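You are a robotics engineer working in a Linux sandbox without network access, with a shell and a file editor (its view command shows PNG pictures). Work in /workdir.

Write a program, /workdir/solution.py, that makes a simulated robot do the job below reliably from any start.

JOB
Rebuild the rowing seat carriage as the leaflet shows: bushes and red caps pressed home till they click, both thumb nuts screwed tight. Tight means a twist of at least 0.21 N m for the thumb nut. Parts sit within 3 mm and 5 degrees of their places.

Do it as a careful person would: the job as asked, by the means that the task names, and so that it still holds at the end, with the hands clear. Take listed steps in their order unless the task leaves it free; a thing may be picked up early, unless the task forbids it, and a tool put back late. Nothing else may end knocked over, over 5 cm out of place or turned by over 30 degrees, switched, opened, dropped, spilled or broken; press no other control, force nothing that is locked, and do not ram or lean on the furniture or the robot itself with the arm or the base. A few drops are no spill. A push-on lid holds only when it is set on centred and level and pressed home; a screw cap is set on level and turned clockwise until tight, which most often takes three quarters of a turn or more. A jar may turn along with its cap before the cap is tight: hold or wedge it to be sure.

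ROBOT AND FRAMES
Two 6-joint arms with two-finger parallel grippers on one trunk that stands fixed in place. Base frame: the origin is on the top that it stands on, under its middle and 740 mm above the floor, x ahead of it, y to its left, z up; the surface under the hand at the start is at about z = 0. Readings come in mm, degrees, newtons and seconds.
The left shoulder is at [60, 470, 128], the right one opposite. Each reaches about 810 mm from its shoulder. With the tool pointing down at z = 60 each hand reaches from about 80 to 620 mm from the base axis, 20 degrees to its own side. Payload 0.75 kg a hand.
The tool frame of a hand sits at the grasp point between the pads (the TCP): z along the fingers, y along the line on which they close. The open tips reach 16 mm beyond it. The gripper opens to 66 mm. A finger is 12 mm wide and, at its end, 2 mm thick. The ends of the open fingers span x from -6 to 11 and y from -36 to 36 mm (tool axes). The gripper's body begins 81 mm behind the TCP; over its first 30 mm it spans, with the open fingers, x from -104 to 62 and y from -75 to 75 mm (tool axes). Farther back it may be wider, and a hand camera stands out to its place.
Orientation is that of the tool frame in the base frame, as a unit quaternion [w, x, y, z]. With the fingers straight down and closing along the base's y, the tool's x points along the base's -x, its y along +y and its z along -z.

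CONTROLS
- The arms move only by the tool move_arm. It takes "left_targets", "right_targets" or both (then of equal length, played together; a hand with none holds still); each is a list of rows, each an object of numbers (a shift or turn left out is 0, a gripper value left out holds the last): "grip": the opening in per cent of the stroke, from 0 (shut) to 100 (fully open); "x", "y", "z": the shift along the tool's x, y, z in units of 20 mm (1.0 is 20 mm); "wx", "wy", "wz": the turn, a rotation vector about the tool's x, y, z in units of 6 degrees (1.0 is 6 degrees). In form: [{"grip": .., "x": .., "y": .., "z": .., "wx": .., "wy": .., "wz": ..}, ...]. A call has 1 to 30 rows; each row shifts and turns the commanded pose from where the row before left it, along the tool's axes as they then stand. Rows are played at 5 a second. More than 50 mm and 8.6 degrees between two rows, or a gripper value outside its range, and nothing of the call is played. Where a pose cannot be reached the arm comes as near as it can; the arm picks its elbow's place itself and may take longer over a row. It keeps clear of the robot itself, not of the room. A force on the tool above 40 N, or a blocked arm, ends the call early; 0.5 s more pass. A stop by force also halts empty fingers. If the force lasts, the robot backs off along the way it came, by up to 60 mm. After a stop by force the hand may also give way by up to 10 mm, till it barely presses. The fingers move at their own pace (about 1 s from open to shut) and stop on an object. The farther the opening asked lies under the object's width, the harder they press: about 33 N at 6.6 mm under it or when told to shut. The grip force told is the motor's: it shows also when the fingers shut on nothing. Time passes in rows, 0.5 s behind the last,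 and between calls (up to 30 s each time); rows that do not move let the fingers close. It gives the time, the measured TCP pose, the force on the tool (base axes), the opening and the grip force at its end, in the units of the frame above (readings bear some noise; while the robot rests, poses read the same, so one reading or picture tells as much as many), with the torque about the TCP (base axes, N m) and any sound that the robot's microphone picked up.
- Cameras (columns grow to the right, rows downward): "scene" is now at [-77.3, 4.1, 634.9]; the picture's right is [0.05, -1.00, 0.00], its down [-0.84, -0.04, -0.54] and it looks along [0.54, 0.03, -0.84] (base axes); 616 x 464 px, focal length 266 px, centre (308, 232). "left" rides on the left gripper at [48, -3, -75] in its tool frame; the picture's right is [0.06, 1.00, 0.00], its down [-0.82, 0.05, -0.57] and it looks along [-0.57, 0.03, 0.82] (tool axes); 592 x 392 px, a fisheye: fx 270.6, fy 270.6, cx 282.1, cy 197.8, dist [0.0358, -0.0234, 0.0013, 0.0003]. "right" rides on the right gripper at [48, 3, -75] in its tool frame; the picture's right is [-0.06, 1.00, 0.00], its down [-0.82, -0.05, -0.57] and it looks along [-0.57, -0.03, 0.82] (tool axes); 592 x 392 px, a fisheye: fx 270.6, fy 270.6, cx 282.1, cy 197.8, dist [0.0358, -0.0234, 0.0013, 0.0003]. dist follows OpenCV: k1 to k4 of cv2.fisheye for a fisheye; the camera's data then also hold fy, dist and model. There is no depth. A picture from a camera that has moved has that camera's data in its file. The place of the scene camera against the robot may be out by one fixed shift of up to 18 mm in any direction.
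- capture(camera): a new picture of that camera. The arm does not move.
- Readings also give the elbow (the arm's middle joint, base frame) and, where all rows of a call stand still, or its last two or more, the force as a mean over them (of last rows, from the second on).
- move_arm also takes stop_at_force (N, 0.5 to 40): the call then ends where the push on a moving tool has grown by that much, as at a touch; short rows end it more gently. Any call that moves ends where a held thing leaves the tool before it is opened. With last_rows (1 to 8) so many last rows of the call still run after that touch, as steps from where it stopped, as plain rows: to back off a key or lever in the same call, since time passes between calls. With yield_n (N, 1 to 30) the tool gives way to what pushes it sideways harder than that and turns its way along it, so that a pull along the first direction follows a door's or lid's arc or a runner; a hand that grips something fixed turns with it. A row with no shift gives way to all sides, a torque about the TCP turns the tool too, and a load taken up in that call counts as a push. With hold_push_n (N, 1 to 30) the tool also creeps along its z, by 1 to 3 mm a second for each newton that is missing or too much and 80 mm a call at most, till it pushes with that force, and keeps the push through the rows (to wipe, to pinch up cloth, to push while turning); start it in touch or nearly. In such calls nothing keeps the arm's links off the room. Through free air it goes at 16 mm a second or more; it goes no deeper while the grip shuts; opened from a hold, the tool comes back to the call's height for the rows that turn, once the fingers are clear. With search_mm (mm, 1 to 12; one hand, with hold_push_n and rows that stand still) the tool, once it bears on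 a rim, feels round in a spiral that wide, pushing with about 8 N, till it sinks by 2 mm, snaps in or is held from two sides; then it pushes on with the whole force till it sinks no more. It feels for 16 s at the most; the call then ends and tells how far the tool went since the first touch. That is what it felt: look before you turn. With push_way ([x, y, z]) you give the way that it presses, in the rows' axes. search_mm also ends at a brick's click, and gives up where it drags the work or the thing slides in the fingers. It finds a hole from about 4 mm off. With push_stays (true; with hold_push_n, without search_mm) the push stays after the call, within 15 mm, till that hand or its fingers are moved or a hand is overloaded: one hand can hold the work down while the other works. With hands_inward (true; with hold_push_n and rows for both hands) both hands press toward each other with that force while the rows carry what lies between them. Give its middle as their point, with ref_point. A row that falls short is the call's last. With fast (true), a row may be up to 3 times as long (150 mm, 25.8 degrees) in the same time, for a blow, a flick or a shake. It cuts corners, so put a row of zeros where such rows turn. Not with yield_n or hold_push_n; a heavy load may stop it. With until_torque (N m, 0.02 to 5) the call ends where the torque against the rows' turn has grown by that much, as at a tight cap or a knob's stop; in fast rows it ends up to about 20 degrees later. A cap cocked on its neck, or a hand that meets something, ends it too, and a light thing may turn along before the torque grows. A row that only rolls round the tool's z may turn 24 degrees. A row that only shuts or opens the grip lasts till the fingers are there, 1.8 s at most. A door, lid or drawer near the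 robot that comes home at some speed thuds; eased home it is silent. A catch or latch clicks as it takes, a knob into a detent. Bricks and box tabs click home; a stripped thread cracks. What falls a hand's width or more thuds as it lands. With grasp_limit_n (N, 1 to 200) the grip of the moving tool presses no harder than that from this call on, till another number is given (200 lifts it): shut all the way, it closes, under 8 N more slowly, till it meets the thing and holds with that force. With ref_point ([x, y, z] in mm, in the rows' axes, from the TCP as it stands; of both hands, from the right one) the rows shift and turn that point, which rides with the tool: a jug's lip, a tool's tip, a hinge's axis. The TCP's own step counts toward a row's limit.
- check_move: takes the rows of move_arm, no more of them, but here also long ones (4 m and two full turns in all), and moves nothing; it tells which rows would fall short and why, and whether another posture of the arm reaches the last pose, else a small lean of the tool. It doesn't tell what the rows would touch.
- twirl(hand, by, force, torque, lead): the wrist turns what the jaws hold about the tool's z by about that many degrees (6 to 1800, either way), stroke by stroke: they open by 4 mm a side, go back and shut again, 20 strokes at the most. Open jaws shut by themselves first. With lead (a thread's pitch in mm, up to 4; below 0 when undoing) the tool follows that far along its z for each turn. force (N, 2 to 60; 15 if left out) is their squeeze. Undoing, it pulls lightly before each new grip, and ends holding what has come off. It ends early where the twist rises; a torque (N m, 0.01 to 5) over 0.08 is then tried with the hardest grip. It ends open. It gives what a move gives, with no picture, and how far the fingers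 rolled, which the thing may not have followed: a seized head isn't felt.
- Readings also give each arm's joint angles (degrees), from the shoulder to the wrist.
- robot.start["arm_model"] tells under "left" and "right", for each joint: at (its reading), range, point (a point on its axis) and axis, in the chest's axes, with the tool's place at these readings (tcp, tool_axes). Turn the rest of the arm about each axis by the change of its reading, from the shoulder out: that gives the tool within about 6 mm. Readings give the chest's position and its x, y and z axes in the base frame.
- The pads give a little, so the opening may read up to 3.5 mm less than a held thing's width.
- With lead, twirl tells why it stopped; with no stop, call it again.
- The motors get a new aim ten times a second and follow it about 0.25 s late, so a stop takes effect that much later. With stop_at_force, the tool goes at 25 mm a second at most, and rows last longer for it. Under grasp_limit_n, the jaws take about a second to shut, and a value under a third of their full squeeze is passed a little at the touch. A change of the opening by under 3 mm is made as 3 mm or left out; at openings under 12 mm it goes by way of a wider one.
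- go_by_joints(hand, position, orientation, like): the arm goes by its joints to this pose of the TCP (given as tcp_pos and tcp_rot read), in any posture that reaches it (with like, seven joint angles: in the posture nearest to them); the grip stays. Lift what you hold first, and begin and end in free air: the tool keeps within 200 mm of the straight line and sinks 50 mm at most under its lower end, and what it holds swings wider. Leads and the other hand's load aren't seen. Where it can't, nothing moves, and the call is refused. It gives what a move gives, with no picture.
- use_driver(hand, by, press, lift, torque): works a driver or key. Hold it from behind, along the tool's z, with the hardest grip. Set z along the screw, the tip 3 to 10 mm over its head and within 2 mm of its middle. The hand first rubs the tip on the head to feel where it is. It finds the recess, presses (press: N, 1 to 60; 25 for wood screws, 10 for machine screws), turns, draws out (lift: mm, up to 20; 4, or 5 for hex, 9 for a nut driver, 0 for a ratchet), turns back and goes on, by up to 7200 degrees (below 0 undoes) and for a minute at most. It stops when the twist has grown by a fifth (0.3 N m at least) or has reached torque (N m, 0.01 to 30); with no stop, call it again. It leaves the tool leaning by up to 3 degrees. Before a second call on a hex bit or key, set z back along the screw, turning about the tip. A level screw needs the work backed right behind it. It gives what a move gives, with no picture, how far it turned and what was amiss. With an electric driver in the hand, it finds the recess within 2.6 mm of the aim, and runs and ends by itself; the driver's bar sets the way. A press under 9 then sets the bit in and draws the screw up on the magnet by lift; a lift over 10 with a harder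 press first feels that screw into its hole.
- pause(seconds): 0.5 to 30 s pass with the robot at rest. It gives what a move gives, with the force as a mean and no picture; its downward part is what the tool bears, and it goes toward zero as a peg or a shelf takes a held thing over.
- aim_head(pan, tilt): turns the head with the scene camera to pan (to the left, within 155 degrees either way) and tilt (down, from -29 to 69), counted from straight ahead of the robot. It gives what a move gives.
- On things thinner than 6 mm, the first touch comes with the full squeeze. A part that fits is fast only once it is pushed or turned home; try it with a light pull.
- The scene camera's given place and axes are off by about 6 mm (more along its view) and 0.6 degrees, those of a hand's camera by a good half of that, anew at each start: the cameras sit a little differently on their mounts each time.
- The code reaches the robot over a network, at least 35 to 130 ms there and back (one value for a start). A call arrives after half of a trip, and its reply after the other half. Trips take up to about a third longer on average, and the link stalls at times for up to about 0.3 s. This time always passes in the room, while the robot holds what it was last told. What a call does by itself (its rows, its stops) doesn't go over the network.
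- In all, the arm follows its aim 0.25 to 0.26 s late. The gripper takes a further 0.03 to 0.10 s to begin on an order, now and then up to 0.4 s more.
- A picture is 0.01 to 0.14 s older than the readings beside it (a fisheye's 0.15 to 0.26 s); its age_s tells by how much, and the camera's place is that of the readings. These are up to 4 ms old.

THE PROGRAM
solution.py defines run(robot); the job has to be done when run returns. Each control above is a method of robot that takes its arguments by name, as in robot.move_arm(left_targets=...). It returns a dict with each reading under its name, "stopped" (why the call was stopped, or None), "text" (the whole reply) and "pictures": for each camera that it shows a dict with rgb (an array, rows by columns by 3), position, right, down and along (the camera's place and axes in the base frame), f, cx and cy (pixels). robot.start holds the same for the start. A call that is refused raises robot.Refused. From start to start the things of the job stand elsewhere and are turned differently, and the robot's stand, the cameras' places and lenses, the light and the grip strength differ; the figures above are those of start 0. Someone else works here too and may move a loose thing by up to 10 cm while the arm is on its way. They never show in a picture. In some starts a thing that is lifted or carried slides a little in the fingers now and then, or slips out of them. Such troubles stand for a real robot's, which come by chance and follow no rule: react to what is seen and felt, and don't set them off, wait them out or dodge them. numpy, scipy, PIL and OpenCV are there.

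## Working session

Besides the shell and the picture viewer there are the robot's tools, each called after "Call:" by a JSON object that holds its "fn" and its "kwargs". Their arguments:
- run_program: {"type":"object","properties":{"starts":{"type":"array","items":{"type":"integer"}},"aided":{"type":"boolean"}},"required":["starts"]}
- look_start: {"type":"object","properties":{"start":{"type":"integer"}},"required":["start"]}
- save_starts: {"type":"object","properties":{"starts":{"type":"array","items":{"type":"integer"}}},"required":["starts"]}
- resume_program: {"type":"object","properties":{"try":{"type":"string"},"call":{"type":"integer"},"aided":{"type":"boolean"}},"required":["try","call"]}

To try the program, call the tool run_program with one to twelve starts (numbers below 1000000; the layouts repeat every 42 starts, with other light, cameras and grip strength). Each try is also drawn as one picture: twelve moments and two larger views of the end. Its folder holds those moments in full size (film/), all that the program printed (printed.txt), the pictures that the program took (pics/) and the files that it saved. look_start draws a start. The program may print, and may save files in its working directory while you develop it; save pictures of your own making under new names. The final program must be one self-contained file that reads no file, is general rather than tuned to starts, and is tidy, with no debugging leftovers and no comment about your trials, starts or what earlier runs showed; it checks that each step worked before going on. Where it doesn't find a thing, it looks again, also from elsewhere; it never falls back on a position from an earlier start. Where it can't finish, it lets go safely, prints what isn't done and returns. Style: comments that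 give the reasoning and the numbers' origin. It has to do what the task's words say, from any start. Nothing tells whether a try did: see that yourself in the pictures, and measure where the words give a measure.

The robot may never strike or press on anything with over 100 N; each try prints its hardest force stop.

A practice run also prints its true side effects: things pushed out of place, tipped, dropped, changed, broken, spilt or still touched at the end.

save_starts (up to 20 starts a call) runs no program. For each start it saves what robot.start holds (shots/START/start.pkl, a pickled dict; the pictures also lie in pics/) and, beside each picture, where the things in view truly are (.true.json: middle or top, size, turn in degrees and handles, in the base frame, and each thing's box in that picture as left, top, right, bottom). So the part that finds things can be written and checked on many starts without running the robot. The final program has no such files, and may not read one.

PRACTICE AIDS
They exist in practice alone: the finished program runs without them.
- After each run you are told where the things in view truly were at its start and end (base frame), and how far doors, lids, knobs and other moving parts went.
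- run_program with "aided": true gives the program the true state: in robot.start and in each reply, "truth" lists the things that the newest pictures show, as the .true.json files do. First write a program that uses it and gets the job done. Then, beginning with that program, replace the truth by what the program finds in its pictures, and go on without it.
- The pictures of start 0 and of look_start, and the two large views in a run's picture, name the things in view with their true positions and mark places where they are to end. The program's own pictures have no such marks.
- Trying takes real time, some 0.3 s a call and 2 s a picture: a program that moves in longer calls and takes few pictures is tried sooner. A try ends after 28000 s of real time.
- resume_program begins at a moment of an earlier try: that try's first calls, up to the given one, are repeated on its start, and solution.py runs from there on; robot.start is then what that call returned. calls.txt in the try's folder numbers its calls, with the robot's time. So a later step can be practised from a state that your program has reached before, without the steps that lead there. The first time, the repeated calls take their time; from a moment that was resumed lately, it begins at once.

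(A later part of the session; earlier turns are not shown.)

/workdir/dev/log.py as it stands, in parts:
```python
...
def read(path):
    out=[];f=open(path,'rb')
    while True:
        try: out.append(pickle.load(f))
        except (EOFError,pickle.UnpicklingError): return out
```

```bash
cd /workdir; for d in runs/028_*; do echo == $d; grep -E "SET|PUSH|BEAR" $d/notes.txt | cut -c1-230; done | head -120
```

```text
== runs/028_start32
[33 p11 t62] SET False [([280.0, -44.0, 105.0], 1)]
[43 p12 t74] PUSH 8 True [0.5, -0.2, 13.3]  6.20 [ -0.9  -0.2 112.9] [([280.0, -44.0, 103.0], 0)]
[46 p12 t80] BEAR 30 True [-1.3, -1.2, -1.2]  6.20 [([280.0, -44.0, 103.0], 0)]
[60 p16 t100] SET False [([280.0, -44.0, 103.0], 0), ([279.0, -116.0, 105.0], 1)]
[70 p17 t113] PUSH 8 False [-0.3, 0.8, 12.1]  6.20 [ -0.4  -0.4 113.5] [([280.0, -44.0, 103.0], 0), ([279.0, -116.0, 104.0], 0)]
[71 p17 t114] PUSH 14 False [-0.1, 1.3, 18.0]  6.20 [ -0.3  -0.4 113.4] [([280.0, -44.0, 103.0], 0), ([279.0, -116.0, 104.0], 0)]
[72 p17 t116] PUSH 18 False [0.0, 0.8, 19.5]  6.20 [ -0.3  -0.5 113.4] [([280.0, -44.0, 103.0], 0), ([279.0, -116.0, 104.0], 0)]
[73 p17 t117] PUSH 22 False [1.0, -0.3, 25.0]  6.20 [ -0.   -0.2 113.3] [([280.0, -44.0, 103.0], 0), ([280.0, -116.0, 104.0], 0)]
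[74 p17 t118] PUSH 26 True [0.2, 2.3, 31.2]  6.20 [  0.2  -0.2 112.4] [([280.0, -44.0, 103.0], 0), ([280.0, -116.0, 103.0], 0)]
[80 p17 t128] BEAR 30 True [1.3, 1.6, -0.2]  6.20 [([280.0, -44.0, 103.0], 0), ([280.0, -116.0, 103.0], 0)]
== runs/028_start44
[33 p11 t63] SET False [([230.0, -44.0, 105.0], 1)]
[42 p12 t74] PUSH 8 False [-1.2, 0.3, 15.2]  6.20 [ -0.6   0.3 112.7] [([230.0, -44.0, 104.0], 0)]
[43 p12 t75] PUSH 14 False [0.6, 1.0, 18.1]  6.20 [ -0.7  -0.2 112.6] [([230.0, -44.0, 104.0], 1)]
[44 p12 t77] PUSH 18 False [0.2, 3.5, 22.7]  6.20 [ -0.8  -0.4 112.6] [([230.0, -44.0, 104.0], 1)]
[45 p12 t78] PUSH 22 True [1.0, 0.9, 27.6]  6.20 [ -0.8   0.1 111.5] [([230.0, -44.0, 103.0], 1)]
[49 p12 t85] BEAR 30 True [-0.1, 0.7, -1.6]  6.20 [([230.0, -44.0, 103.0], 0)]
[67 p16 t115] SET False [([230.0, -44.0, 103.0], 0), ([230.0, -116.0, 106.0], 1)]
[75 p17 t124] PUSH 8 False [-0.1, 1.0, 10.1]  6.20 [ -0.2   0.2 112.6] [([230.0, -44.0, 103.0], 0), ([230.0, -117.0, 104.0], 1)]
[76 p17 t126] PUSH 14 False [0.6, 0.0, 16.0]  6.20 [ -0.5   0.4 112.5] [([230.0, -44.0, 103.0], 0), ([230.0, -117.0, 104.0], 1)]
[77 p17 t127] PUSH 18 False [0.0, 0.7, 20.1]  6.20 [ -0.2   0.2 112.4] [([230.0, -44.0, 103.0], 0), ([230.0, -117.0, 104.0], 1)]
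[78 p17 t128] PUSH 22 True [0.4, 1.3, 22.9]  6.20 [ -0.2   0.5 111.4] [([230.0, -44.0, 103.0], 0), ([230.0, -116.0, 103.0], 1)]
[81 p17 t135] BEAR 30 True [0.8, 2.4, -0.7]  6.20 [([230.0, -44.0, 103.0], 0), ([230.0, -116.0, 103.0], 0)]
== runs/028_start46
[33 p11 t60] SET False [([280.0, -44.0, 105.0], 0)]
[41 p12 t70] PUSH 8 False [-0.4, -0.3, 13.0]  6.10 [ -0.3  -0.4 112.9] [([280.0, -44.0, 104.0], 0)]
[42 p12 t71] PUSH 14 False [-0.1, 0.3, 18.9]  6.10 [ -0.3  -0.2 112.8] [([280.0, -44.0, 104.0], 0)]
[43 p12 t73] PUSH 18 False [-0.4, 0.4, 21.8]  6.10 [ -0.2  -0.5 112.8] [([280.0, -44.0, 104.0], 0)]
[44 p12 t74] PUSH 22 False [-1.3, -0.8, 24.1]  6.10 [ -0.1  -0.4 112.7] [([280.0, -44.0, 104.0], 0)]
[45 p12 t75] PUSH 26 True [-1.2, -1.7, 27.7]  6.10 [ -0.1  -0.5 112. ] [([280.0, -44.0, 103.0], 0)]
[50 p12 t84] BEAR 30 True [-0.2, -0.7, -1.5]  5.90 [([280.0, -44.0, 103.0], 0)]
[70 p18 t113] SET False [([280.0, -117.0, 109.0], 1), ([280.0, -44.0, 103.0], 0)]
[79 p19 t123] PUSH 8 False [-0.1, -0.3, 11.6]  5.80 [  0.2  -0.3 113.2] [([279.0, -116.0, 104.0], 1), ([280.0, -44.0, 103.0], 0)]
[80 p19 t125] PUSH 14 False [0.2, -1.5, 16.8]  5.80 [ -0.7   0.1 112.9] [([279.0, -116.0, 104.0], 4), ([280.0, -44.0, 103.0], 0)]
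[81 p19 t126] PUSH 18 True [-0.6, -0.6, 18.4]  5.80 [  0.1  -0.1 112.1] [([279.0, -116.0, 103.0], 3), ([280.0, -44.0, 103.0], 0)]
[85 p19 t134] BEAR 30 True [-2.0, -1.4, -0.8]  5.80 [([280.0, -116.0, 103.0], 0), ([280.0, -44.0, 103.0], 0)]
== runs/028_start48
== runs/028_start51
[34 p11 t63] SET False [([280.0, -44.0, 104.0], 0)]
[45 p12 t77] PUSH 8 False [-0.2, 0.0, 12.5]  6.00 [  0.2   0.7 115. ] [([280.0, -44.0, 104.0], 1)]
[46 p12 t78] PUSH 14 False [0.1, 0.3, 16.5]  5.80 [ -0.6   0.4 114.7] [([280.0, -44.0, 104.0], 3)]
[47 p12 t80] PUSH 18 False [-0.8, 1.2, 20.5]  5.80 [ -0.2   0.2 114.6] [([280.0, -44.0, 104.0], 3)]
[48 p12 t81] PUSH 22 True [-0.6, 1.0, 24.1]  5.80 [ -0.5   0.5 113.9] [([280.0, -44.0, 103.0], 3)]
[53 p12 t90] BEAR 30 True [0.4, 1.4, 2.2]  6.10 [([280.0, -44.0, 103.0], 0)]
[70 p16 t119] SET False [([280.0, -44.0, 103.0], 0), ([280.0, -116.0, 105.0], 0)]
[79 p17 t130] PUSH 8 False [0.1, -0.6, 13.7]  6.10 [  0.3   0.5 114.2] [([280.0, -44.0, 103.0], 0), ([280.0, -116.0, 104.0], 1)]
[80 p17 t131] PUSH 14 False [-0.8, -0.5, 18.9]  6.30 [  0.2   0.3 114.1] [([280.0, -44.0, 103.0], 0), ([280.0, -116.0, 104.0], 1)]
[81 p17 t132] PUSH 18 False [-0.2, 1.0, 25.6]  6.30 [  0.6   1.  113.9] [([280.0, -44.0, 103.0], 0), ([280.0, -116.0, 104.0], 2)]
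[82 p17 t134] PUSH 22 True [0.9, 0.0, 25.9]  6.30 [  0.4   0.7 112.9] [([280.0, -44.0, 103.0], 0), ([280.0, -116.0, 103.0], 1)]
[89 p17 t145] BEAR 30 True [1.1, 1.5, -0.7]  6.30 [([280.0, -44.0, 103.0], 0), ([280.0, -116.0, 103.0], 0)]
== runs/028_start54
[31 p11 t58] SET False [([280.0, -45.0, 105.0], 1)]
[40 p12 t69] PUSH 8 False [1.6, 2.1, 13.4]  6.50 [  0.    0.6 113.2] [([280.0, -45.0, 104.0], 5)]
[41 p12 t71] PUSH 14 False [0.9, 0.7, 17.5]  6.50 [  0.8  -0.1 111.9] [([279.0, -45.0, 103.0], 6)]
[42 p12 t72] PUSH 18 False [0.5, 1.0, 21.2]  6.50 [ -0.1   0.5 111.9] [([279.0, -45.0, 103.0], 6)]
[43 p12 t74] PUSH 22 False [1.9, 2.4, 25.6]  6.50 [  0.8  -0.  111.9] [([279.0, -45.0, 103.0], 6)]
[44 p12 t75] PUSH 26 False [0.7, 1.3, 28.8]  6.50 [ -0.1   0.4 111.9] [([279.0, -45.0, 103.0], 6)]
[45 p12 t76] PUSH 30 False [1.1, 1.9, 33.3]  6.50 [ -0.1   0.5 111.9] [([279.0, -45.0, 103.0], 6)]
[46 p12 t78] PUSH 34 False [2.1, 3.6, 36.0]  6.50 [  0.8  -0.1 111.8] [([279.0, -45.0, 103.0], 6)]
[47 p12 t79] PUSH 38 False [0.8, 0.8, 2.6] ght hand): the force on the tool passed its limit at 42 N (t 6.50 [  0.1   0.4 111.6] [([279.0, -45.0, 103.0], 5)]
[51 p12 t86] BEAR 30 True [1.1, 3.0, -0.6]  6.50 [([280.0, -44.0, 103.0], 0)]
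[69 p16 t111] SET False [([280.0, -116.0, 107.0], 2), ([280.0, -44.0, 103.0], 0)]
[79 p17 t123] PUSH 8 False [1.6, 1.2, 13.7]  6.50 [  0.3   0.5 113.4] [([280.0, -116.0, 104.0], 1), ([280.0, -44.0, 103.0], 0)]
[80 p17 t124] PUSH 14 False [1.4, 2.0, 19.0]  6.50 [  0.1   0.7 113.3] [([280.0, -116.0, 104.0], 2), ([280.0, -44.0, 103.0], 0)]
[81 p17 t125] PUSH 18 False [0.4, 1.4, 21.3]  6.50 [ -0.    0.5 113.1] [([280.0, -116.0, 104.0], 2), ([280.0, -44.0, 103.0], 0)]
[82 p17 t127] PUSH 22 True [1.0, 2.1, 25.3]  6.50 [  0.3   0.6 112.3] [([280.0, -116.0, 103.0], 2), ([280.0, -44.0, 103.0], 0)]
[85 p17 t133] BEAR 30 True [-1.0, -0.9, -0.9]  6.50 [([280.0, -116.0, 103.0], 0), ([280.0, -44.0, 103.0], 0)]
== runs/028_start56
[34 p11 t62] SET False [([280.0, -43.0, 105.0], 0)]
[44 p12 t73] PUSH 8 False [-2.1, -0.1, 13.6]  5.90 [ -0.7  -0.2 114. ] [([280.0, -44.0, 104.0], 1)]
[45 p12 t74] PUSH 14 False [-0.3, 1.4, 22.2]  5.90 [ -0.6  -0.1 113.9] [([280.0, -44.0, 104.0], 1)]
[46 p12 t76] PUSH 18 False [-0.2, 1.1, 25.2]  5.90 [ -0.3   0.1 113.8] [([280.0, -44.0, 104.0], 1)]
[47 p12 t77] PUSH 22 True [0.2, 2.2, 26.0]  5.90 [ -0.7   0.1 112.7] [([280.0, -44.0, 103.0], 1)]
[51 p12 t84] BEAR 30 True [1.2, 3.1, -0.2]  6.30 [([280.0, -44.0, 103.0], 0)]
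[66 p16 t103] SET False [([280.0, -44.0, 103.0], 0), ([280.0, -117.0, 107.0], 1)]
[74 p17 t112] PUSH 8 False [0.9, -1.0, 12.6]  5.90 [ -0.3  -0.6 113.5] [([280.0, -44.0, 103.0], 0), ([279.0, -116.0, 104.0], 4)]
[75 p17 t114] PUSH 14 True [-0.7, 1.7, 18.3]  5.90 [  0.6  -0.3 112.7] [([280.0, -44.0, 103.0], 0), ([280.0, -116.0, 103.0], 0)]
[79 p17 t121] BEAR 30 True [0.2, 2.2, -0.1]  5.90 [([280.0, -44.0, 103.0], 0), ([280.0, -116.0, 103.0], 0)]
== runs/028_start6
== runs/028_start61
[47 p15 t84] SET False [([280.0, -44.0, 106.0], 1)]
[56 p16 t95] PUSH 8 False [0.0, 1.0, 12.8]  6.20 [ -0.3   0.4 113.6] [([280.0, -44.0, 104.0], 2)]
[57 p16 t97] PUSH 14 False [1.6, 3.7, 17.8]  6.20 [ -0.3   0.3 113.5] [([280.0, -44.0, 104.0], 2)]
[58 p16 t98] PUSH 18 False [0.6, 1.1, 20.7]  6.20 [ -0.4   0.2 113.4] [([280.0, -44.0, 104.0], 2)]
[59 p16 t100] PUSH 22 True [1.0, 2.5, 27.4]  6.20 [ -0.3   0.1 112.7] [([280.0, -44.0, 103.0], 2)]
[62 p16 t106] BEAR 30 True [0.2, -1.3, -1.1]  6.60 [([280.0, -44.0, 103.0], 0)]
== runs/028_start62
[31 p11 t59] SET False [([280.0, -44.0, 105.0], 1)]
[39 p12 t69] PUSH 8 False [1.2, 4.0, 14.1]  5.80 [ -0.2   0.2 112.8] [([280.0, -44.0, 104.0], 3)]
[40 p12 t70] PUSH 14 True [1.8, 1.4, 16.7]  5.80 [ -0.2   0.1 112.1] [([280.0, -44.0, 103.0], 3)]
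[44 p12 t77] BEAR 30 True [0.7, 2.5, -0.1]  6.00 [([280.0, -44.0, 103.0], 0)]
[58 p16 t96] SET False [([279.0, -117.0, 105.0], 1), ([279.0, -45.0, 103.0], 0)]
[67 p17 t107] PUSH 8 False [0.5, -0.1, 11.9]  6.50 [ -0.8  -0.8 113.7] [([279.0, -117.0, 104.0], 1), ([279.0, -45.0, 103.0], 0)]
[68 p17 t108] PUSH 14 False [0.3, 0.3, 20.7]  6.50 [ -0.6  -0.7 113.6] [([279.0, -117.0, 104.0], 1), ([280.0, -44.0, 103.0], 0)]
[69 p17 t109] PUSH 18 False [-0.4, 0.2, 21.1]  6.50 [ -0.8  -0.8 113.6] [([279.0, -117.0, 104.0], 1), ([279.0, -45.0, 103.0], 0)]
[70 p17 t111] PUSH 22 True [0.7, 0.3, 24.0]  6.50 [ -0.6  -0.6 112.6] [([280.0, -117.0, 103.0], 0), ([279.0, -45.0, 103.0], 0)]
[75 p17 t119] BEAR 30 True [-0.1, -0.3, -1.2]  6.50 [([280.0, -116.0, 103.0], 0), ([280.0, -44.0, 103.0], 0)]
== runs/028_start90
```

```bash
cd /workdir/dev; cat t96.py; cat ed.py; cat sumr.py; cat t95.py; cat ../build.py
```

```text
from replay import *
import sys,glob,re
def things(T):
    if isinstance(T,dict): return [t for v in T.values() for t in things(v)] if 'name' not in T else [T]
    if isinstance(T,list): return [t for v in T for t in things(v)]
    return []
name=sys.argv[1]
for d in sorted(sum((glob.glob(f'/workdir/runs/{n}_start*') for n in sys.argv[2:]),[])):
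    try: L=read(d+'/log.pkl'); notes=open(d+'/notes.txt').read()
    except Exception as e: continue
    steps=[(int(m[1]),m[2]) for m in re.finditer(r'\[(\d+) p\d+ t\d+\] STEP \d+ (.*)',notes)]
    out=[]
    for i,(n,k,r) in enumerate(L):
        cur=[s for s in steps if s[0]<=i]
        if not cur or name not in cur[-1][1]: continue
        snap='snap' in r.get('text','')
        if k.get('stop_at_force',0)>30 or snap:
            tcp=r['right_tcp_pos']
            ts=[t for t in things(r.get('truth',[])) if name in t['name'] and t['centre'][2]>60 and np.hypot(*(np.array(t['centre'][:2])-tcp[:2]))<25]
            f=r['right_force']; st=r['stopped'] or ''
            m=re.search(r'limit at (\d+)',st)
            fs=('L'+m[1]) if m else 'S' if st else f'{f[2]:.0f}'
            out.append(f"{'|' if out and cur[-1]!=last else ''}{fs}{'*' if snap else ''}{'' if k.get('stop_at_force',0)>30 else '('+str(k.get('stop_at_force',k.get('hold_push_n','-')))+')'} w{r['right_width']:.0f} z{ts[0]['centre'][2]:.0f}t{ts[0]['tilt']}" if ts else fs+'*'*snap)
            last=cur[-1]
    print(d[-11:],'  '.join(out))
def sub(f,a,b):
    f='/workdir/src/'+f.removesuffix('.py')+'.py' if '/' not in f else f
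    s=open(f).read(); assert s.count(a)==1,(f,a,s.count(a)); open(f,'w').write(s.replace(a,b))
def between(f,a,b,new):
    f='/workdir/src/'+f.removesuffix('.py')+'.py' if '/' not in f else f
    s=open(f).read(); i=s.index(a); j=s.index(b,i) if b else len(s); open(f,'w').write(s[:i]+new+s[j:])
import sys,glob,re
for d in sorted(glob.glob(f'/workdir/runs/{sys.argv[1]}_start*'),key=lambda d:int(d.split('start')[-1])):
    L=open(d+'/notes.txt').read().splitlines()
    step='';out=[]
    for l in L:
        if 'STEP' in l: step=l.split('STEP')[1].strip()
        if 'TROUBLE' in l or 'Error' in l or 'refused' in l: out.append(f'   {step}: {l[:130]}')
    print(d.split('/')[-1],'last step',step,L[-1][:24], open(d+'/printed.txt').read().strip()[:150]); print(*out,sep='\n') if out else None
from replay import *
import sys
def things(T):
    if isinstance(T,dict): return [t for v in T.values() for t in things(v)] if 'name' not in T else [T]
    if isinstance(T,list): return [t for v in T for t in things(v)]
    return []
run,name,lo,hi=sys.argv[1],sys.argv[2],int(sys.argv[3]),int(sys.argv[4])
L=read(f'/workdir/runs/{run}/log.pkl')
for i in range(lo,min(hi+1,len(L))):
    n,k,r=L[i]
    ts={(tuple(t['centre']),t['tilt'],tuple(t['foot_top_z'])) for t in things(r.get('truth',[])) if name in t['name'] and t['centre'][2]>60}
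    print(i,n,k.get('stop_at_force',''),r.get('time_s'),r.get('right_tcp_pos'),r.get('right_force'),r.get('right_width'),sorted(ts),[l for l in r['text'].splitlines() if 'heard' in l])
import glob,sys
body=''.join(open(f).read() for f in sorted(glob.glob('/workdir/src/*.py')))
clean=''.join(l for l in body.splitlines(True) if '#DEV' not in l)
open('/workdir/dev/S.py','w').write(body+'\ndef say(*a,**k): print(*a)\ndef keep(*a,**k): pass\ndef checkpoint(*a): pass\ndef logged(r): return r\n')
if len(sys.argv)>1:
    open('/workdir/solution.py','w').write(clean if sys.argv[1]=='final' else body+'\n\n'+open('/workdir/dev/devhead.py').read()+(open(sys.argv[1]).read() if sys.argv[1]!='dev' else ''))
```

```bash
cd /workdir/dev; python3 t96.py "push cap" 027 026; grep -n "STEP 1[45]" ../runs/027_start62/notes.txt ../runs/027_start56/notes.txt; sed -n '/STEP 13/,$p' ../runs/027_start62/notes.txt | cut -c1-200 | head -80
```

```text
026_start38 26* w17 z103t0  |L42* w17 z103t0
026_start41 27* w17 z103t0  |33* w17 z103t0
026_start42 22* w17 z103t0  |31* w17 z103t1
026_start45 23* w17 z103t1
026_start47 22* w17 z103t0  |35* w17 z103t0
026_start49 31* w17 z103t0  |34* w17 z103t1
026_start50 23* w17 z103t0  |31* w17 z103t1
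026_start51 29 w17 z104t1  31* w7 z103t2  |33* w17 z103t1
026_start52 34* w17 z103t0  |S* w17 z103t0
026_start53 25* w17 z103t1
026_start54 29* w17 z103t0  |26 w17 z104t1  S* w6 z103t0
026_start55 29* w17 z103t0  |35* w17 z103t0
027_start45 24* w17 z103t2  |36* w17 z103t0
027_start48 
027_start53 31* w17 z103t0  |L42* w17 z103t1
027_start56 32* w17 z103t0  |36 w17 z104t1  S w6 z105t1  30 w6 z104t7  36 w6 z104t6  S w5 z105t1  30 w6 z104t7  33 w6 z104t7
027_start57 31* w17 z103t0  |27* w17 z103t1
027_start58 35* w17 z103t0  |L42* w17 z103t1
027_start59 25* w17 z103t0  |22* w17 z103t0
027_start60 30* w17 z103t0  |35* w17 z103t0
027_start61 22 w17 z104t0  25 w17 z104t0  27* w7 z103t3  |32* w17 z103t1
027_start62 26 w17 z104t0  22*(-) w29 z104t0  32 w8 z104t1  L42 w6 z105t0  29 w7 z104t0  L40 w6 z105t0  |33* w17 z103t0
027_start63 28* w17 z103t0  |35* w17 z103t0
027_start64 27* w17 z103t1  |34* w17 z103t1
../runs/027_start62/notes.txt:439:[551 p113 t909] STEP 14 push cap
../runs/027_start56/notes.txt:559:[699 p152 t1188] STEP 14 push cap
[515 p106 t856] STEP 13 push cap
[515 p106 t856] candidate push cap 0.36 right [ 308.  -273.8    8. ] [0. 0. 1.] 1.00 -36.66 0
[518 p107 t861]    sees push cap [ 309.5 -272.8    8. ] 0 0.98;
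[518 p107 t861] candidate push cap -7.84 right [ 309.5 -272.8    8. ] [0. 0. 1.] 0.98 23.32 0
[520 p108 t864]    near 0.95 [-0.5  0.2 -0.4  0.1 -0.  -0. ]
[521 p108 t865]    settle [0.3 1.  1.6] [ 0.1  0.2 -0.1]
[522 p108 t867]    reach [ 1.  -0.2 -0.8] [ 0.8 -1.   0.3] [-0.3, 0.4, 0.8] 
[523 p108 t868]    grip 17.00 32.70 [0.8, -0.1, 4.0]
[525 p109 t869]    load push cap 1.00 [ 1.3 -0.1 20.8] [  1.3  -0.1 -57.3] 17.00
[527 p110 t873]    load push cap 1.00 [ 1.8 -0.2 20.1] [  1.   -0.  -57.3] 17.00
[527 p110 t873]    frame right 0.86 72 [-1.   0.6  0.3  0.   0.1 -0.1]
[528 p110 t875]    settle [0.2 0.6 0.8] [ 0.1 -0.  -0.4]
[529 p110 t876]    settle [0.2 0.4 0.6] [-0.2  0.2  0.1]
[530 p110 t878]    reach [ 1.9 -0.  -0.4] [ 0.4 -0.2  0. ] [-0.5, -1.6, 0.0] 
[530 p110 t878]    cap at [-1.9  0.  97.9]
[531 p110 t880]    reach [  0.9  -0.6 -25.5] [-0.1  0.3  0.1] [-4.6, -8.0, 26.1] 
[534 p111 t883]    check 1.00 [-0.6  0.6  1.7 -0.1  0.  -0. ]
[534 p111 t883]    check 1.00 [-0.8  0.8  2.5 -0.1  0.   0. ]
[536 p111 t886]    settle [ 0.5  0.6 -1.8] [0.3 0.3 0. ]
[537 p111 t887]    settle [ 0.4  0.3 -1.8] [0.1 0.2 0. ]
[538 p111 t890]    reach [ -1.2   0.1 -27.7] [-0.6  1.   0. ] [-3.7, -8.6, 31.7] 
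[539 p111 t893]    reach [ -1.    0.4 -27.6] [-0.7  0.9  0.2] [0.8, -1.1, 4.7] stopp
[542 p112 t896]    check 0.98 [-0.1  0.7  1.8 -0.1  0.   0. ]
[542 p112 t896]    check 0.98 [-0.2  0.9  2.5 -0.1  0.   0. ]
[545 p112 t900]    settle [ 0.2  2.7 -0.6] [ 0.1 -0.   0. ]
[546 p112 t901]    settle [-0.3  0.3 -0.1] [-0.7  0.1 -0. ]
[547 p112 t904]    reach [ -1.   -0.5 -27.6] [-0.8 -0.3  0. ] [-4.9, -8.9, 28.7] 
[548 p112 t906]    reach [ -0.3  -0.6 -27.6] [-1.1 -0.5  0.2] [-0.1, 1.2, 4.6] stopp
[551 p113 t909]    check 1.00 [ 0.1  0.6  1.7 -0.1  0.  -0. ]
[551 p113 t909]    check 1.00 [-0.1  0.8  2.7 -0.1 -0.  -0. ]
[551 p113 t909] STEP 14 push cap
[551 p113 t909] candidate push cap 0.39 right [ 183.2 -116.8    8. ] [0. 0. 1.] 0.97 -34.24 0
[554 p114 t912]    sees push cap [ 184.8 -118.5    8. ] 0 0.98;
[554 p114 t912] candidate push cap -7.38 right [ 184.8 -118.5    8. ] [0. 0. 1.] 0.98 145.45 0
[556 p115 t919]    near 0.88 [-2.2 -1.2 -0.1  0.   0.  -0. ]
[557 p115 t920]    settle [ 1.2 -0.4  0.5] [ 0.1 -0.7 -0.2]
[558 p115 t922]    reach [-0.2  1.1  0.4] [ 1.  -0.6 -0.1] [-0.1, 0.5, 1.1] 
[559 p115 t923]    grip 17.20 33.30 [1.6, 0.8, 4.7]
[561 p116 t924]    load push cap 1.00 [ 0.8 -0.1 19.8] [  0.3   0.1 -57.3] 17.20
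[563 p117 t928]    load push cap 1.00 [ 0.9 -0.1 19.7] [  0.3   0.  -57.3] 17.20
[563 p117 t928]    frame right 0.91 65 [-0.7  0.4  0.2  0.   0.1 -0.1]
[564 p117 t930]    settle [-0.6  1.7  0. ] [ 0.3 -0.2  0.2]
[565 p117 t931]    settle [0.4 0.7 0.9] [-0.  -0.5  0.2]
[566 p117 t932]    reach [ 0.6 -1.6  0.5] [-0.  -0.8 -0.2] [-0.2, 1.7, 1.7] 
[566 p117 t932]    cap at [-0.6  1.6 97. ]
[567 p117 t935]    reach [ -0.4  -2.4 -23.1] [-0.9 -0.1  0.1] [-7.0, -6.4, 32.8]  heard: snap
[570 p118 t937]    check 0.81 [-1.5  1.4  1.6  0.1 -0.   0. ]
[570 p118 t937]    check 0.84 [-1.7  1.2  2.2  0.  -0.1  0. ]
```

```bash
cd /workdir/dev; python3 t96.py bush 027 026
```

```text
026_start38 26* w17 z82t1  |L43* w17 z82t0
026_start41 27* w18 z82t1  |S* w17 z82t0
026_start42 21 w16 z83t1  29* w17 z82t1  |36* w17 z82t0
026_start45 26 w17 z83t0  35* w17 z82t0  |S* w18 z82t1
026_start47 27* w17 z82t0  |L44* w17 z82t0
026_start49 24* w16 z82t1  |S* w17 z82t0
026_start50 20 w17 z83t0  32* w17 z82t0  |35* w17 z82t0
026_start51 28 w17 z83t1  31* w18 z82t1  |L41* w17 z82t0
026_start52 30* w17 z82t0  |L43* w17 z82t0
026_start53 28* w17 z82t0  |L44* w17 z82t0
026_start54 25* w17 z82t1  |S* w17 z82t0
026_start55 26 w17 z83t0  34* w17 z82t0  |S* w17 z82t0
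027_start45 26 w17 z83t1  30 w17 z83t1  25 w17 z83t1  30 w17 z83t1  25 w17 z83t1  33* w17 z82t1  |35* w18 z82t1
027_start48 27* w17 z82t1  |S* w17 z82t0
027_start53 29* w18 z82t1  |L44* w17 z82t0
027_start56 22 w16 z83t0  31* w16 z82t0  |36* w18 z82t0
027_start57 27* w17 z82t1  |L43* w17 z82t0
027_start58 33* w17 z82t1  |L49* w17 z82t0
027_start59 26* w18 z82t1  |S* w17 z82t0
027_start60 27* w18 z82t1  |L42* w17 z82t0
027_start61 26* w17 z82t1  |L41* w17 z82t0
027_start62 24 w17 z83t1  32* w17 z82t0  |S* w17 z82t0
027_start63 24 w17 z83t0  31* w17 z82t0  |33* w18 z82t0
027_start64 25 w17 z83t0  33* w17 z82t0  |35* w18 z82t0
```

```bash
cd /workdir/dev; python3 t95.py 027_start62 "push cap" 528 550; python3 - <<'E'
from replay import *
L=read('/workdir/runs/027_start62/log.pkl')
for i in (531,532):
    print(L[i][0],{k:(v if 'targets' not in k else len(v)) for k,v in L[i][1].items()}); print(L[i][2]['text'][:1500])
print([t for t in L[532][2]['truth'] if 'cap' in t['name']] if isinstance(L[532][2]['truth'],list) else L[532][2]['truth'])
E
ls ../runs/027_start62; tail -30 ../runs/027_start62/printed.txt
```

```text
528 move_arm  875.0 [285.7, -49.4, 126.9] [1.6, 3.8, 0.1] 17.0 [((281.0, -44.0, 119.0), 1, (111.0, 127.0))] []
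529 move_arm  876.2 [285.6, -49.3, 127.1] [3.0, 4.3, -0.2] 17.0 [((281.0, -44.0, 119.0), 1, (111.0, 127.0))] []
530 move_arm 6 878.1 [284.0, -48.7, 114.0] [-0.5, -1.6, 0.0] 17.0 [((280.0, -44.0, 106.0), 0, (98.0, 114.0))] []
531 move_arm 38.0 880.4 [284.8, -48.3, 111.0] [-4.6, -8.0, 26.1] 17.0 [((280.0, -44.0, 104.0), 0, (96.0, 112.0))] []
532 move_arm  881.4 [287.1, -45.0, 108.2] [-0.7, -1.9, 22.2] 29.2 [((280.0, -44.0, 104.0), 0, (96.0, 113.0))] ['heard: snap']
533 move_arm  882.9 [286.4, -44.9, 147.4] [0.5, 0.3, -0.7] 29.0 [((280.0, -44.0, 105.0), 0, (97.0, 113.0))] []
534 capture  None None None None [((280.0, -44.0, 105.0), 0, (97.0, 113.0))] []
535 move_arm  884.6 [285.2, -47.2, 152.8] [-1.7, -4.3, -0.9] 6.0 [((280.0, -44.0, 105.0), 0, (97.0, 113.0))] []
536 move_arm  886.2 [285.0, -50.0, 138.0] [1.5, 3.5, -0.5] 6.0 [((280.0, -44.0, 105.0), 0, (97.0, 113.0))] []
537 move_arm  887.4 [285.1, -49.7, 138.0] [1.5, 3.5, 0.3] 6.0 [((280.0, -44.0, 105.0), 0, (97.0, 113.0))] []
538 move_arm 38.0 890.4 [286.6, -49.7, 125.6] [-3.7, -8.6, 31.7] 7.8 [((280.0, -44.0, 104.0), 1, (96.0, 113.0))] []
539 move_arm 38.0 892.7 [286.2, -49.9, 125.6] [0.8, -1.1, 4.7] 6.5 [((280.0, -43.0, 105.0), 0, (96.0, 113.0))] []
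540 move_arm  894.1 [285.2, -49.7, 153.3] [-0.1, 0.1, -2.3] 8.0 [((280.0, -43.0, 105.0), 0, (97.0, 113.0))] []
541 move_arm  895.6 [285.6, -50.2, 155.3] [-0.2, -0.5, -1.4] 66.0 [((280.0, -43.0, 105.0), 0, (97.0, 113.0))] []
542 capture  None None None None [((280.0, -43.0, 105.0), 0, (97.0, 113.0))] []
543 go_by_joints  896.5 [285.7, -50.7, 155.5] [-1.4, -0.8, -1.3] 66.0 [((280.0, -43.0, 105.0), 0, (97.0, 113.0))] []
544 move_arm  897.9 [284.9, -48.8, 152.4] [-1.3, -2.7, -1.3] 5.5 [((280.0, -43.0, 105.0), 0, (97.0, 113.0))] []
545 move_arm  899.5 [284.9, -51.9, 136.8] [2.1, 4.6, 1.1] 5.5 [((280.0, -43.0, 105.0), 0, (97.0, 113.0))] []
546 move_arm  900.6 [285.4, -49.7, 136.2] [2.3, 4.4, 0.7] 5.5 [((280.0, -43.0, 105.0), 0, (97.0, 113.0))] []
547 move_arm 38.0 903.6 [286.2, -48.9, 125.6] [-4.9, -8.9, 28.7] 7.0 [((280.0, -43.0, 104.0), 0, (96.0, 113.0))] []
548 move_arm 38.0 906.0 [285.8, -49.0, 125.6] [-0.1, 1.2, 4.6] 6.0 [((280.0, -43.0, 105.0), 0, (96.0, 113.0))] []
549 move_arm  907.4 [285.8, -50.1, 152.0] [-0.1, 0.7, -1.9] 5.5 [((280.0, -43.0, 105.0), 0, (97.0, 113.0))] []
550 move_arm  909.0 [285.9, -50.4, 154.9] [0.3, -0.1, -0.6] 66.0 [((280.0, -43.0, 105.0), 0, (97.0, 113.0))] []
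move_arm {'right_targets': 8, 'stop_at_force': 38.0}
time_s: 880.4
left_tcp_pos: [227.9, 472.4, 330.4]
left_tcp_rot: [0.0, -0.001, 1.0, 0.0]
left_force: [0.1, -0.8, 0.1]
left_torque: [-0.03, 0.0, 0.01]
left_width: 26.0
left_grip_force: 0.1
left_joint angles: [-0.8, -32.1, 0.0, 99.3, 0.0, 112.8, -0.7]
left_elbow: [-49.2, 468.0, 414.0]
right_tcp_pos: [284.8, -48.3, 111.0]
right_tcp_rot: [-0.002, 0.287, 0.958, -0.008]
right_force: [-4.6, -8.0, 26.1]
right_torque: [-0.14, 0.19, -0.03]
right_width: 17.0
right_grip_force: 33.1
right_joint angles: [61.9, 26.4, 0.0, 75.0, 0.2, 79.5, 95.1]
right_elbow: [148.1, -305.2, 370.1]
right joints allow a turn about the tool's z of: [80.0, -270.0]
chest position: [-0.0, 0.1, 128.0]
chest axes: [[1.0, 0.0, 0.0003], [0.0, 1.0, 0.0], [-0.0003, 0.0, 1.0]]
head pan, tilt: [0.0, 60.1]
move_arm {'right_targets': 1}
time_s: 881.4
left_tcp_pos: [227.9, 472.4, 330.4]
left_tcp_rot: [0.0, -0.001, 1.0, 0.0]
left_force: [-0.4, -0.1, -0.8]
left_mean force: [0.38, -0.08, -0.07]
left_torque: [0.02, 0.01, -0.03]
left_width: 26.0
left_grip_force: 0.1
left_joint angles: [-0.8, -32.1, 0.0, 99.3, 0.0, 112.8, -0.7]
left_elbow: [-49.2, 468.0, 414.0]
right_tcp_pos: [287.1, -45.0, 108.2]
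right_tcp_rot: [0.001, 0.286, 0.958, 0.001]
right_force: [-0.7, -1.9, 22.2]
right_mean force: [-1.58, -3.12, 24.09]
right_torque: [-0.26, 0.23, -0.01]
right_width: 29.2
right_grip_force: 0.9
right_joint angles: [61.9, 26.7, 0.0, 75.1, 0.0, 78.1, 95.1]
right_elbow: [148.0, -304.1, 368.9]
right joints allow a turn about the tool's z of: [80.0, -270.0]
chest position: [-0.0, 0.1, 128.0]
chest axes: [[1.0, 0.0, 0.0002], [0.0, 1.0, 0.0], [-0.0002, 0.0, 1.0]]
head pan, tilt: [0.0, 60.1]
heard: snap
[{'name': 'push cap', 'centre': [280.0, -44.0, 104.0], 'size': [18.0, 18.0, 16.0], 'yaw': 53.0, 'tilt': 0, 'foot_top_z': [96.0, 113.0]}, {'name': 'push cap', 'centre': [183.0, -115.0, 8.0], 'size': [18.0, 18.0, 16.0], 'yaw': 67.0, 'tilt': 0, 'foot_top_z': [0.0, 16.0]}]
calls.txt
film
film.png
kept.pkl
log.pkl
notes.txt
pics
printed.txt
solution.py
states.pkl
```

```bash
cd /workdir; for d in runs/02[4567]_*; do echo "$d $(grep -A3 'cap at' $d/notes.txt | grep -E 'cap at|search' | sed -E 's/^\[[^]]*\] +//' | cut -c1-150 | tr '\n' ' ')"; done | cut -c1-330; sed -n 1,110p src/45_parts.py
```

```text
runs/024_start25 
runs/024_start27 
runs/024_start32 
runs/024_start33 
runs/024_start34 
runs/024_start35 
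runs/024_start36 
runs/024_start37 
runs/024_start38 
runs/024_start39 
runs/024_start40 
runs/024_start41 
runs/025_start27 cap at [-1.   0.1 97.2] cap at [-0.7  1.1 97.8] 
runs/025_start33 cap at [-0.2  0.1 96.9] cap at [ 0.3  0.9 98.1] 
runs/025_start38 cap at [-0.3 -1.3 96.8] cap at [-0.6  1.1 97.4] 
runs/025_start41 
runs/025_start42 
runs/025_start43 cap at [-1.2 -2.8 98.8] cap at [-1.4 -0.2 98.9] 
runs/025_start44 cap at [ -0.6  -0.3 102.8] search stopped in row 3 (right hand): it sank and bears again, or is held from two sides; the commanded pose is now the measured one the right tool we cap at [-1.1  1.  98.3] 
runs/025_start45 
runs/025_start46 cap at [-0.5 -0.2 97.6] cap at [-0.7  1.4 99.2] 
runs/025_start47 
runs/025_start48 cap at [-1.1 -0.3 97.9] cap at [ -0.5   0.6 100.2] 
runs/025_start49 
runs/026_start38 cap at [-0.8 -1.  98. ] cap at [-0.7  1.  97.6] 
runs/026_start41 cap at [  0.6   1.4 105.5] search stopped in row 3 (right hand): it sank and bears again, or is held from two sides; the commanded pose is now the measured one the right tool we cap at [-1.7 -0.  98.3] 
runs/026_start42 cap at [ -0.8  -0.4 102.3] cap at [-0.9  0.4 97.4] 
runs/026_start45 cap at [ -1.   -1.7 100.3] 
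runs/026_start47 cap at [-0.6 -0.3 97.9] cap at [-0.8  0.2 98.5] 
runs/026_start49 cap at [ 0.  -0.1 99.5] cap at [ -0.5   0.4 100.1] 
runs/026_start50 cap at [  0.5   0.4 104.2] search stopped in row 3 (right hand): it sank and bears again, or is held from two sides; the commanded pose is now the measured one the right tool we cap at [-0.6  0.4 96.2] 
runs/026_start51 cap at [-0.8  0.4 98.8] cap at [-0.4 -0.  97.6] 
runs/026_start52 cap at [  0.6   0.9 103.1] search stopped in row 3 (right hand): it sank and bears again, or is held from two sides; the commanded pose is now the measured one the right tool we cap at [-0.2 -0.2 98.8] 
runs/026_start53 cap at [ -0.3  -2.  100.7] 
runs/026_start54 cap at [  1.    0.1 103.6] search stopped in row 3 (right hand): it sank and bears again, or is held from two sides; the commanded pose is now the measured one the right tool we cap at [-0.7  0.2 97.8] 
runs/026_start55 cap at [-0.3 -0.2 98.4] cap at [ 0.6  1.8 98.4] 
runs/027_start45 cap at [ -0.7  -1.3 100.9] cap at [-1.4  1.3 97.4] 
runs/027_start48 
runs/027_start53 cap at [ -0.5  -1.  103.4] search stopped in row 3 (right hand): it sank and bears again, or is held from two sides; the commanded pose is now the measured one the right tool we cap at [-0.5 -1.  96.7] 
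runs/027_start56 cap at [ -0.2   0.4 104.5] search stopped in row 3 (right hand): it sank and bears again, or is held from two sides; the commanded pose is now the measured one the right tool we cap at [-1.2  1.2 98.3] 
runs/027_start57 cap at [-0.5  0.1 97.9] cap at [ -0.7   0.1 101.2] 
runs/027_start58 cap at [ 0.  -0.6 97.7] cap at [  0.1   0.4 101.8] 
runs/027_start59 cap at [-0.9 -0.2 97.4] cap at [-0.4  0.3 98.9] 
runs/027_start60 cap at [-0.8 -0.  99.4] cap at [-0.6  1.7 99.8] 
runs/027_start61 cap at [-0.4 -0.8 98.7] cap at [-0.8 -0.6 98.6] 
runs/027_start62 cap at [-1.9  0.  97.9] cap at [-0.6  1.6 97. ] 
runs/027_start63 cap at [-0.6 -0.9 97.3] cap at [-0.5  0.4 97.3] 
runs/027_start64 cap at [  0.1  -0.7 102.9] search stopped in row 3 (right hand): it sank and bears again, or is held from two sides; the commanded pose is now the measured one the right tool we cap at [-0.4 -0.6 97.6] 


# ------------------------------------------------------------------ the round parts

class Kind(Post):
    """A kind of round part. Its axes: origin in the middle of its underside, z up its bore.

    profile lists (radius, height) from within the bore, over the underside, up the outside and in over the top.
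    holds tells how high the fingertips take it when it stands upright and, unless both ends are alike,
    upside down. side is how far its axis is off upright when it lies, flutes the depth of a knob's eight hollows,
    and hub the height up to which it is bare steel instead of having its tint.
    mark tells its ends apart: two radii, and the log ratio of their lightness on its top and on its underside.
    """

    burden = 1.0    # the factor by which its weight adds to an arm's sag

    def __init__(self, name, tint, holds, profile, side=90.0, flutes=0.0, hub=0.0, mark=None):
        self.name, self.tint, self.holds, self.side = name, tint, holds, side
        self.flutes, self.hub, self.mark = flutes, hub, mark
        self.profile = np.array(profile, float)
        super().__init__(*self.profile.max(0))
        self.outside = self.profile[self.profile[:, 1].argmin() + 1:self.profile[:, 1].argmax() + 1]
        self.reversible = len(holds) == 1
        self.widths = 2 * (self.outside[:, 0].min() + 0.8), 2 * self.radius
        self.opening = 2 * self.radius + 12     # of the fingers that are to take it
        self.mesh = self.fluted(self.profile[:, :1], spokes(48))[..., None] * spokes(48) + self.profile[:, None, 1:] * Z
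        self.round_way = np.roll(self.mesh, -1, 1) - self.mesh
        self.rims = self.mesh + self.round_way / 2
        self.facets = np.cross(self.round_way[1:] + self.round_way[:-1], np.diff(self.rims, axis=0))
        self.normals = unit(self.facets)

    def fluted(self, radius, points):
        """A radius of the profile, less the knob's hollow in the direction of these points."""
        wave = np.sin(4 * np.arctan2(points[..., 1], points[..., 0]))
        return radius - self.flutes * wave ** 2 * (radius > 10)

    def attitudes(self, spacing):
        """The axes with which it can rest on the table: upright, upside down, and lying at headings this far apart."""
        # A knob can also stay level on two of its ribs.
        lying = [turn(Z * yaw) @ turn(Y * side) for side in [90] * (self.flutes > 0) + [self.side]
                 for yaw in range(0, 180 if self.reversible else 360, spacing)]
        return [np.eye(3)] + [turn(Y * 180)] * (not self.reversible) + lying

    def rise(self, axis):
        """How high its middle is above the surface on which it rests with this axis."""
        return (self.profile[:, 0] * length(axis[:2]) - (self.profile[:, 1] - self.height / 2) * axis[2]).max()

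    def contains(self, points):
        """Whether points lie well within the part's material."""
        radius = self.fluted(np.interp(points[..., 2], self.outside[:, 1], self.outside[:, 0], 0, 0), points)
        off_axis, off_middle = length(points[..., :2]), abs(points[..., 2] - self.height / 2)
        return (off_axis < radius - 0.2) & (off_axis > self.profile[-1, 0] + 0.3) & (off_middle < self.height / 2 - 0.9)

    def hides(self, points, eye):
        """Whether the part is between these points and the eye."""
        toward = points[..., None, :] + np.geomspace(1, 60, 24)[:, None] * unit(eye - points)[..., None, :]
        return self.contains(toward).any(-1)

    def edges(self, place):
        """The outline and the dark mouth of the bore, for a camera in which the part has this pose."""
        eye = invert(place)[:3, 3]
        facing = ((eye - self.rims[:-1]) * self.normals).sum(-1) > 0
        folds = facing[:-1] != facing[1:]
        folds[0] = facing[1]
        if self.profile[-1, 0] > 0:
            folds[-1] = facing[-2]
        found = [Edges(self.rims[1:-1][folds], unit(self.round_way[1:-1][folds]),
                       (self.normals[:-1] + self.normals[1:])[folds])]
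        for i, j in np.argwhere((facing != np.roll(facing, 1, 1)) & (np.diff(self.profile[:, 1]) > 3)[:, None]):
            found.append(straight(self.mesh[i, j], self.mesh[i + 1, j],
                                  self.normals[i, j] + self.normals[i, j - 1], 2.5, 1))
        edges = joined(found)
        return only(edges, ~self.hides(edges.points, eye))


def bored(low_bore, outside, high_bore=0.0):
    """A profile from its outside and its bores; their mouths have a chamfer of 0.8 mm."""
    top = outside[-1][1]
    mouth = [(high_bore + 0.8, top), (high_bore, top - 0.8), (high_bore, top - 2)] if high_bore else [(0, top)]
    return [(low_bore, 2), (low_bore, 0.8), (low_bore + 0.8, 0), *outside, *mouth]


def tube(outer, bore, height):
    return bored(bore, [(outer - 0.8, 0), (outer, 0.8), (outer, height - 0.8), (outer - 0.8, height)], bore)


RING = Kind("spacer ring", "black", [1.5], tube(11, 6.5, 8))
SEAT_ROLLER = Kind("seat roller", "white", [28, 28],
                   bored(6.5, [(24, 0), (24.6, 0.8), (22.8, 6), (22.8, 44), (24.6, 49), (24, 49.7)], 9.9),
                   mark=(8.3, 14, -0.5, 0.1))
BUSH = Kind("bronze bush", "bronze", [9, 8.5],
            bored(6.5, [(8.2, 0), (9, 0.8), (9, 12), (13.3, 12.01), (14, 12.7), (14, 15.3), (13.3, 16)], 6.5), side=67)
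GUIDE_ROLLER = Kind("guide roller", "blue", [7], tube(15.7, 4.5, 22))
SLEEVE = Kind("spacer sleeve", "black", [22], tube(8, 4.5, 40))
NUT = Kind("thumb nut", "black", [13, 1.5],
           bored(4.4, [(8.2, 0), (9, 0.8), (9, 8.8), (15.55, 12.8), (15.55, 23.9), (14.4, 25)]),
           side=66, flutes=1.43, hub=8.8)
CAP = Kind("push cap", "red", [4, 4], bored(4, [(8.87, 0), (8.87, 13.5), (6.4, 16)]), mark=(2, 5.8, 0, -0.7))
KINDS = [RING, SEAT_ROLLER, BUSH, GUIDE_ROLLER, SLEEVE, NUT, CAP]


def likeness(view, tint):
    """From 0 to 1, how much each pixel has a part's colour."""
    red, yellow, light = cv2.split(view.tones)
    warm = red + yellow
    if tint == "grey":
        return greyness(view) * ramp(light, -1.3, -0.9)
    if tint == "blue":
        return ramp(-warm, 0.55, 0.95)
    if tint == "red":
```

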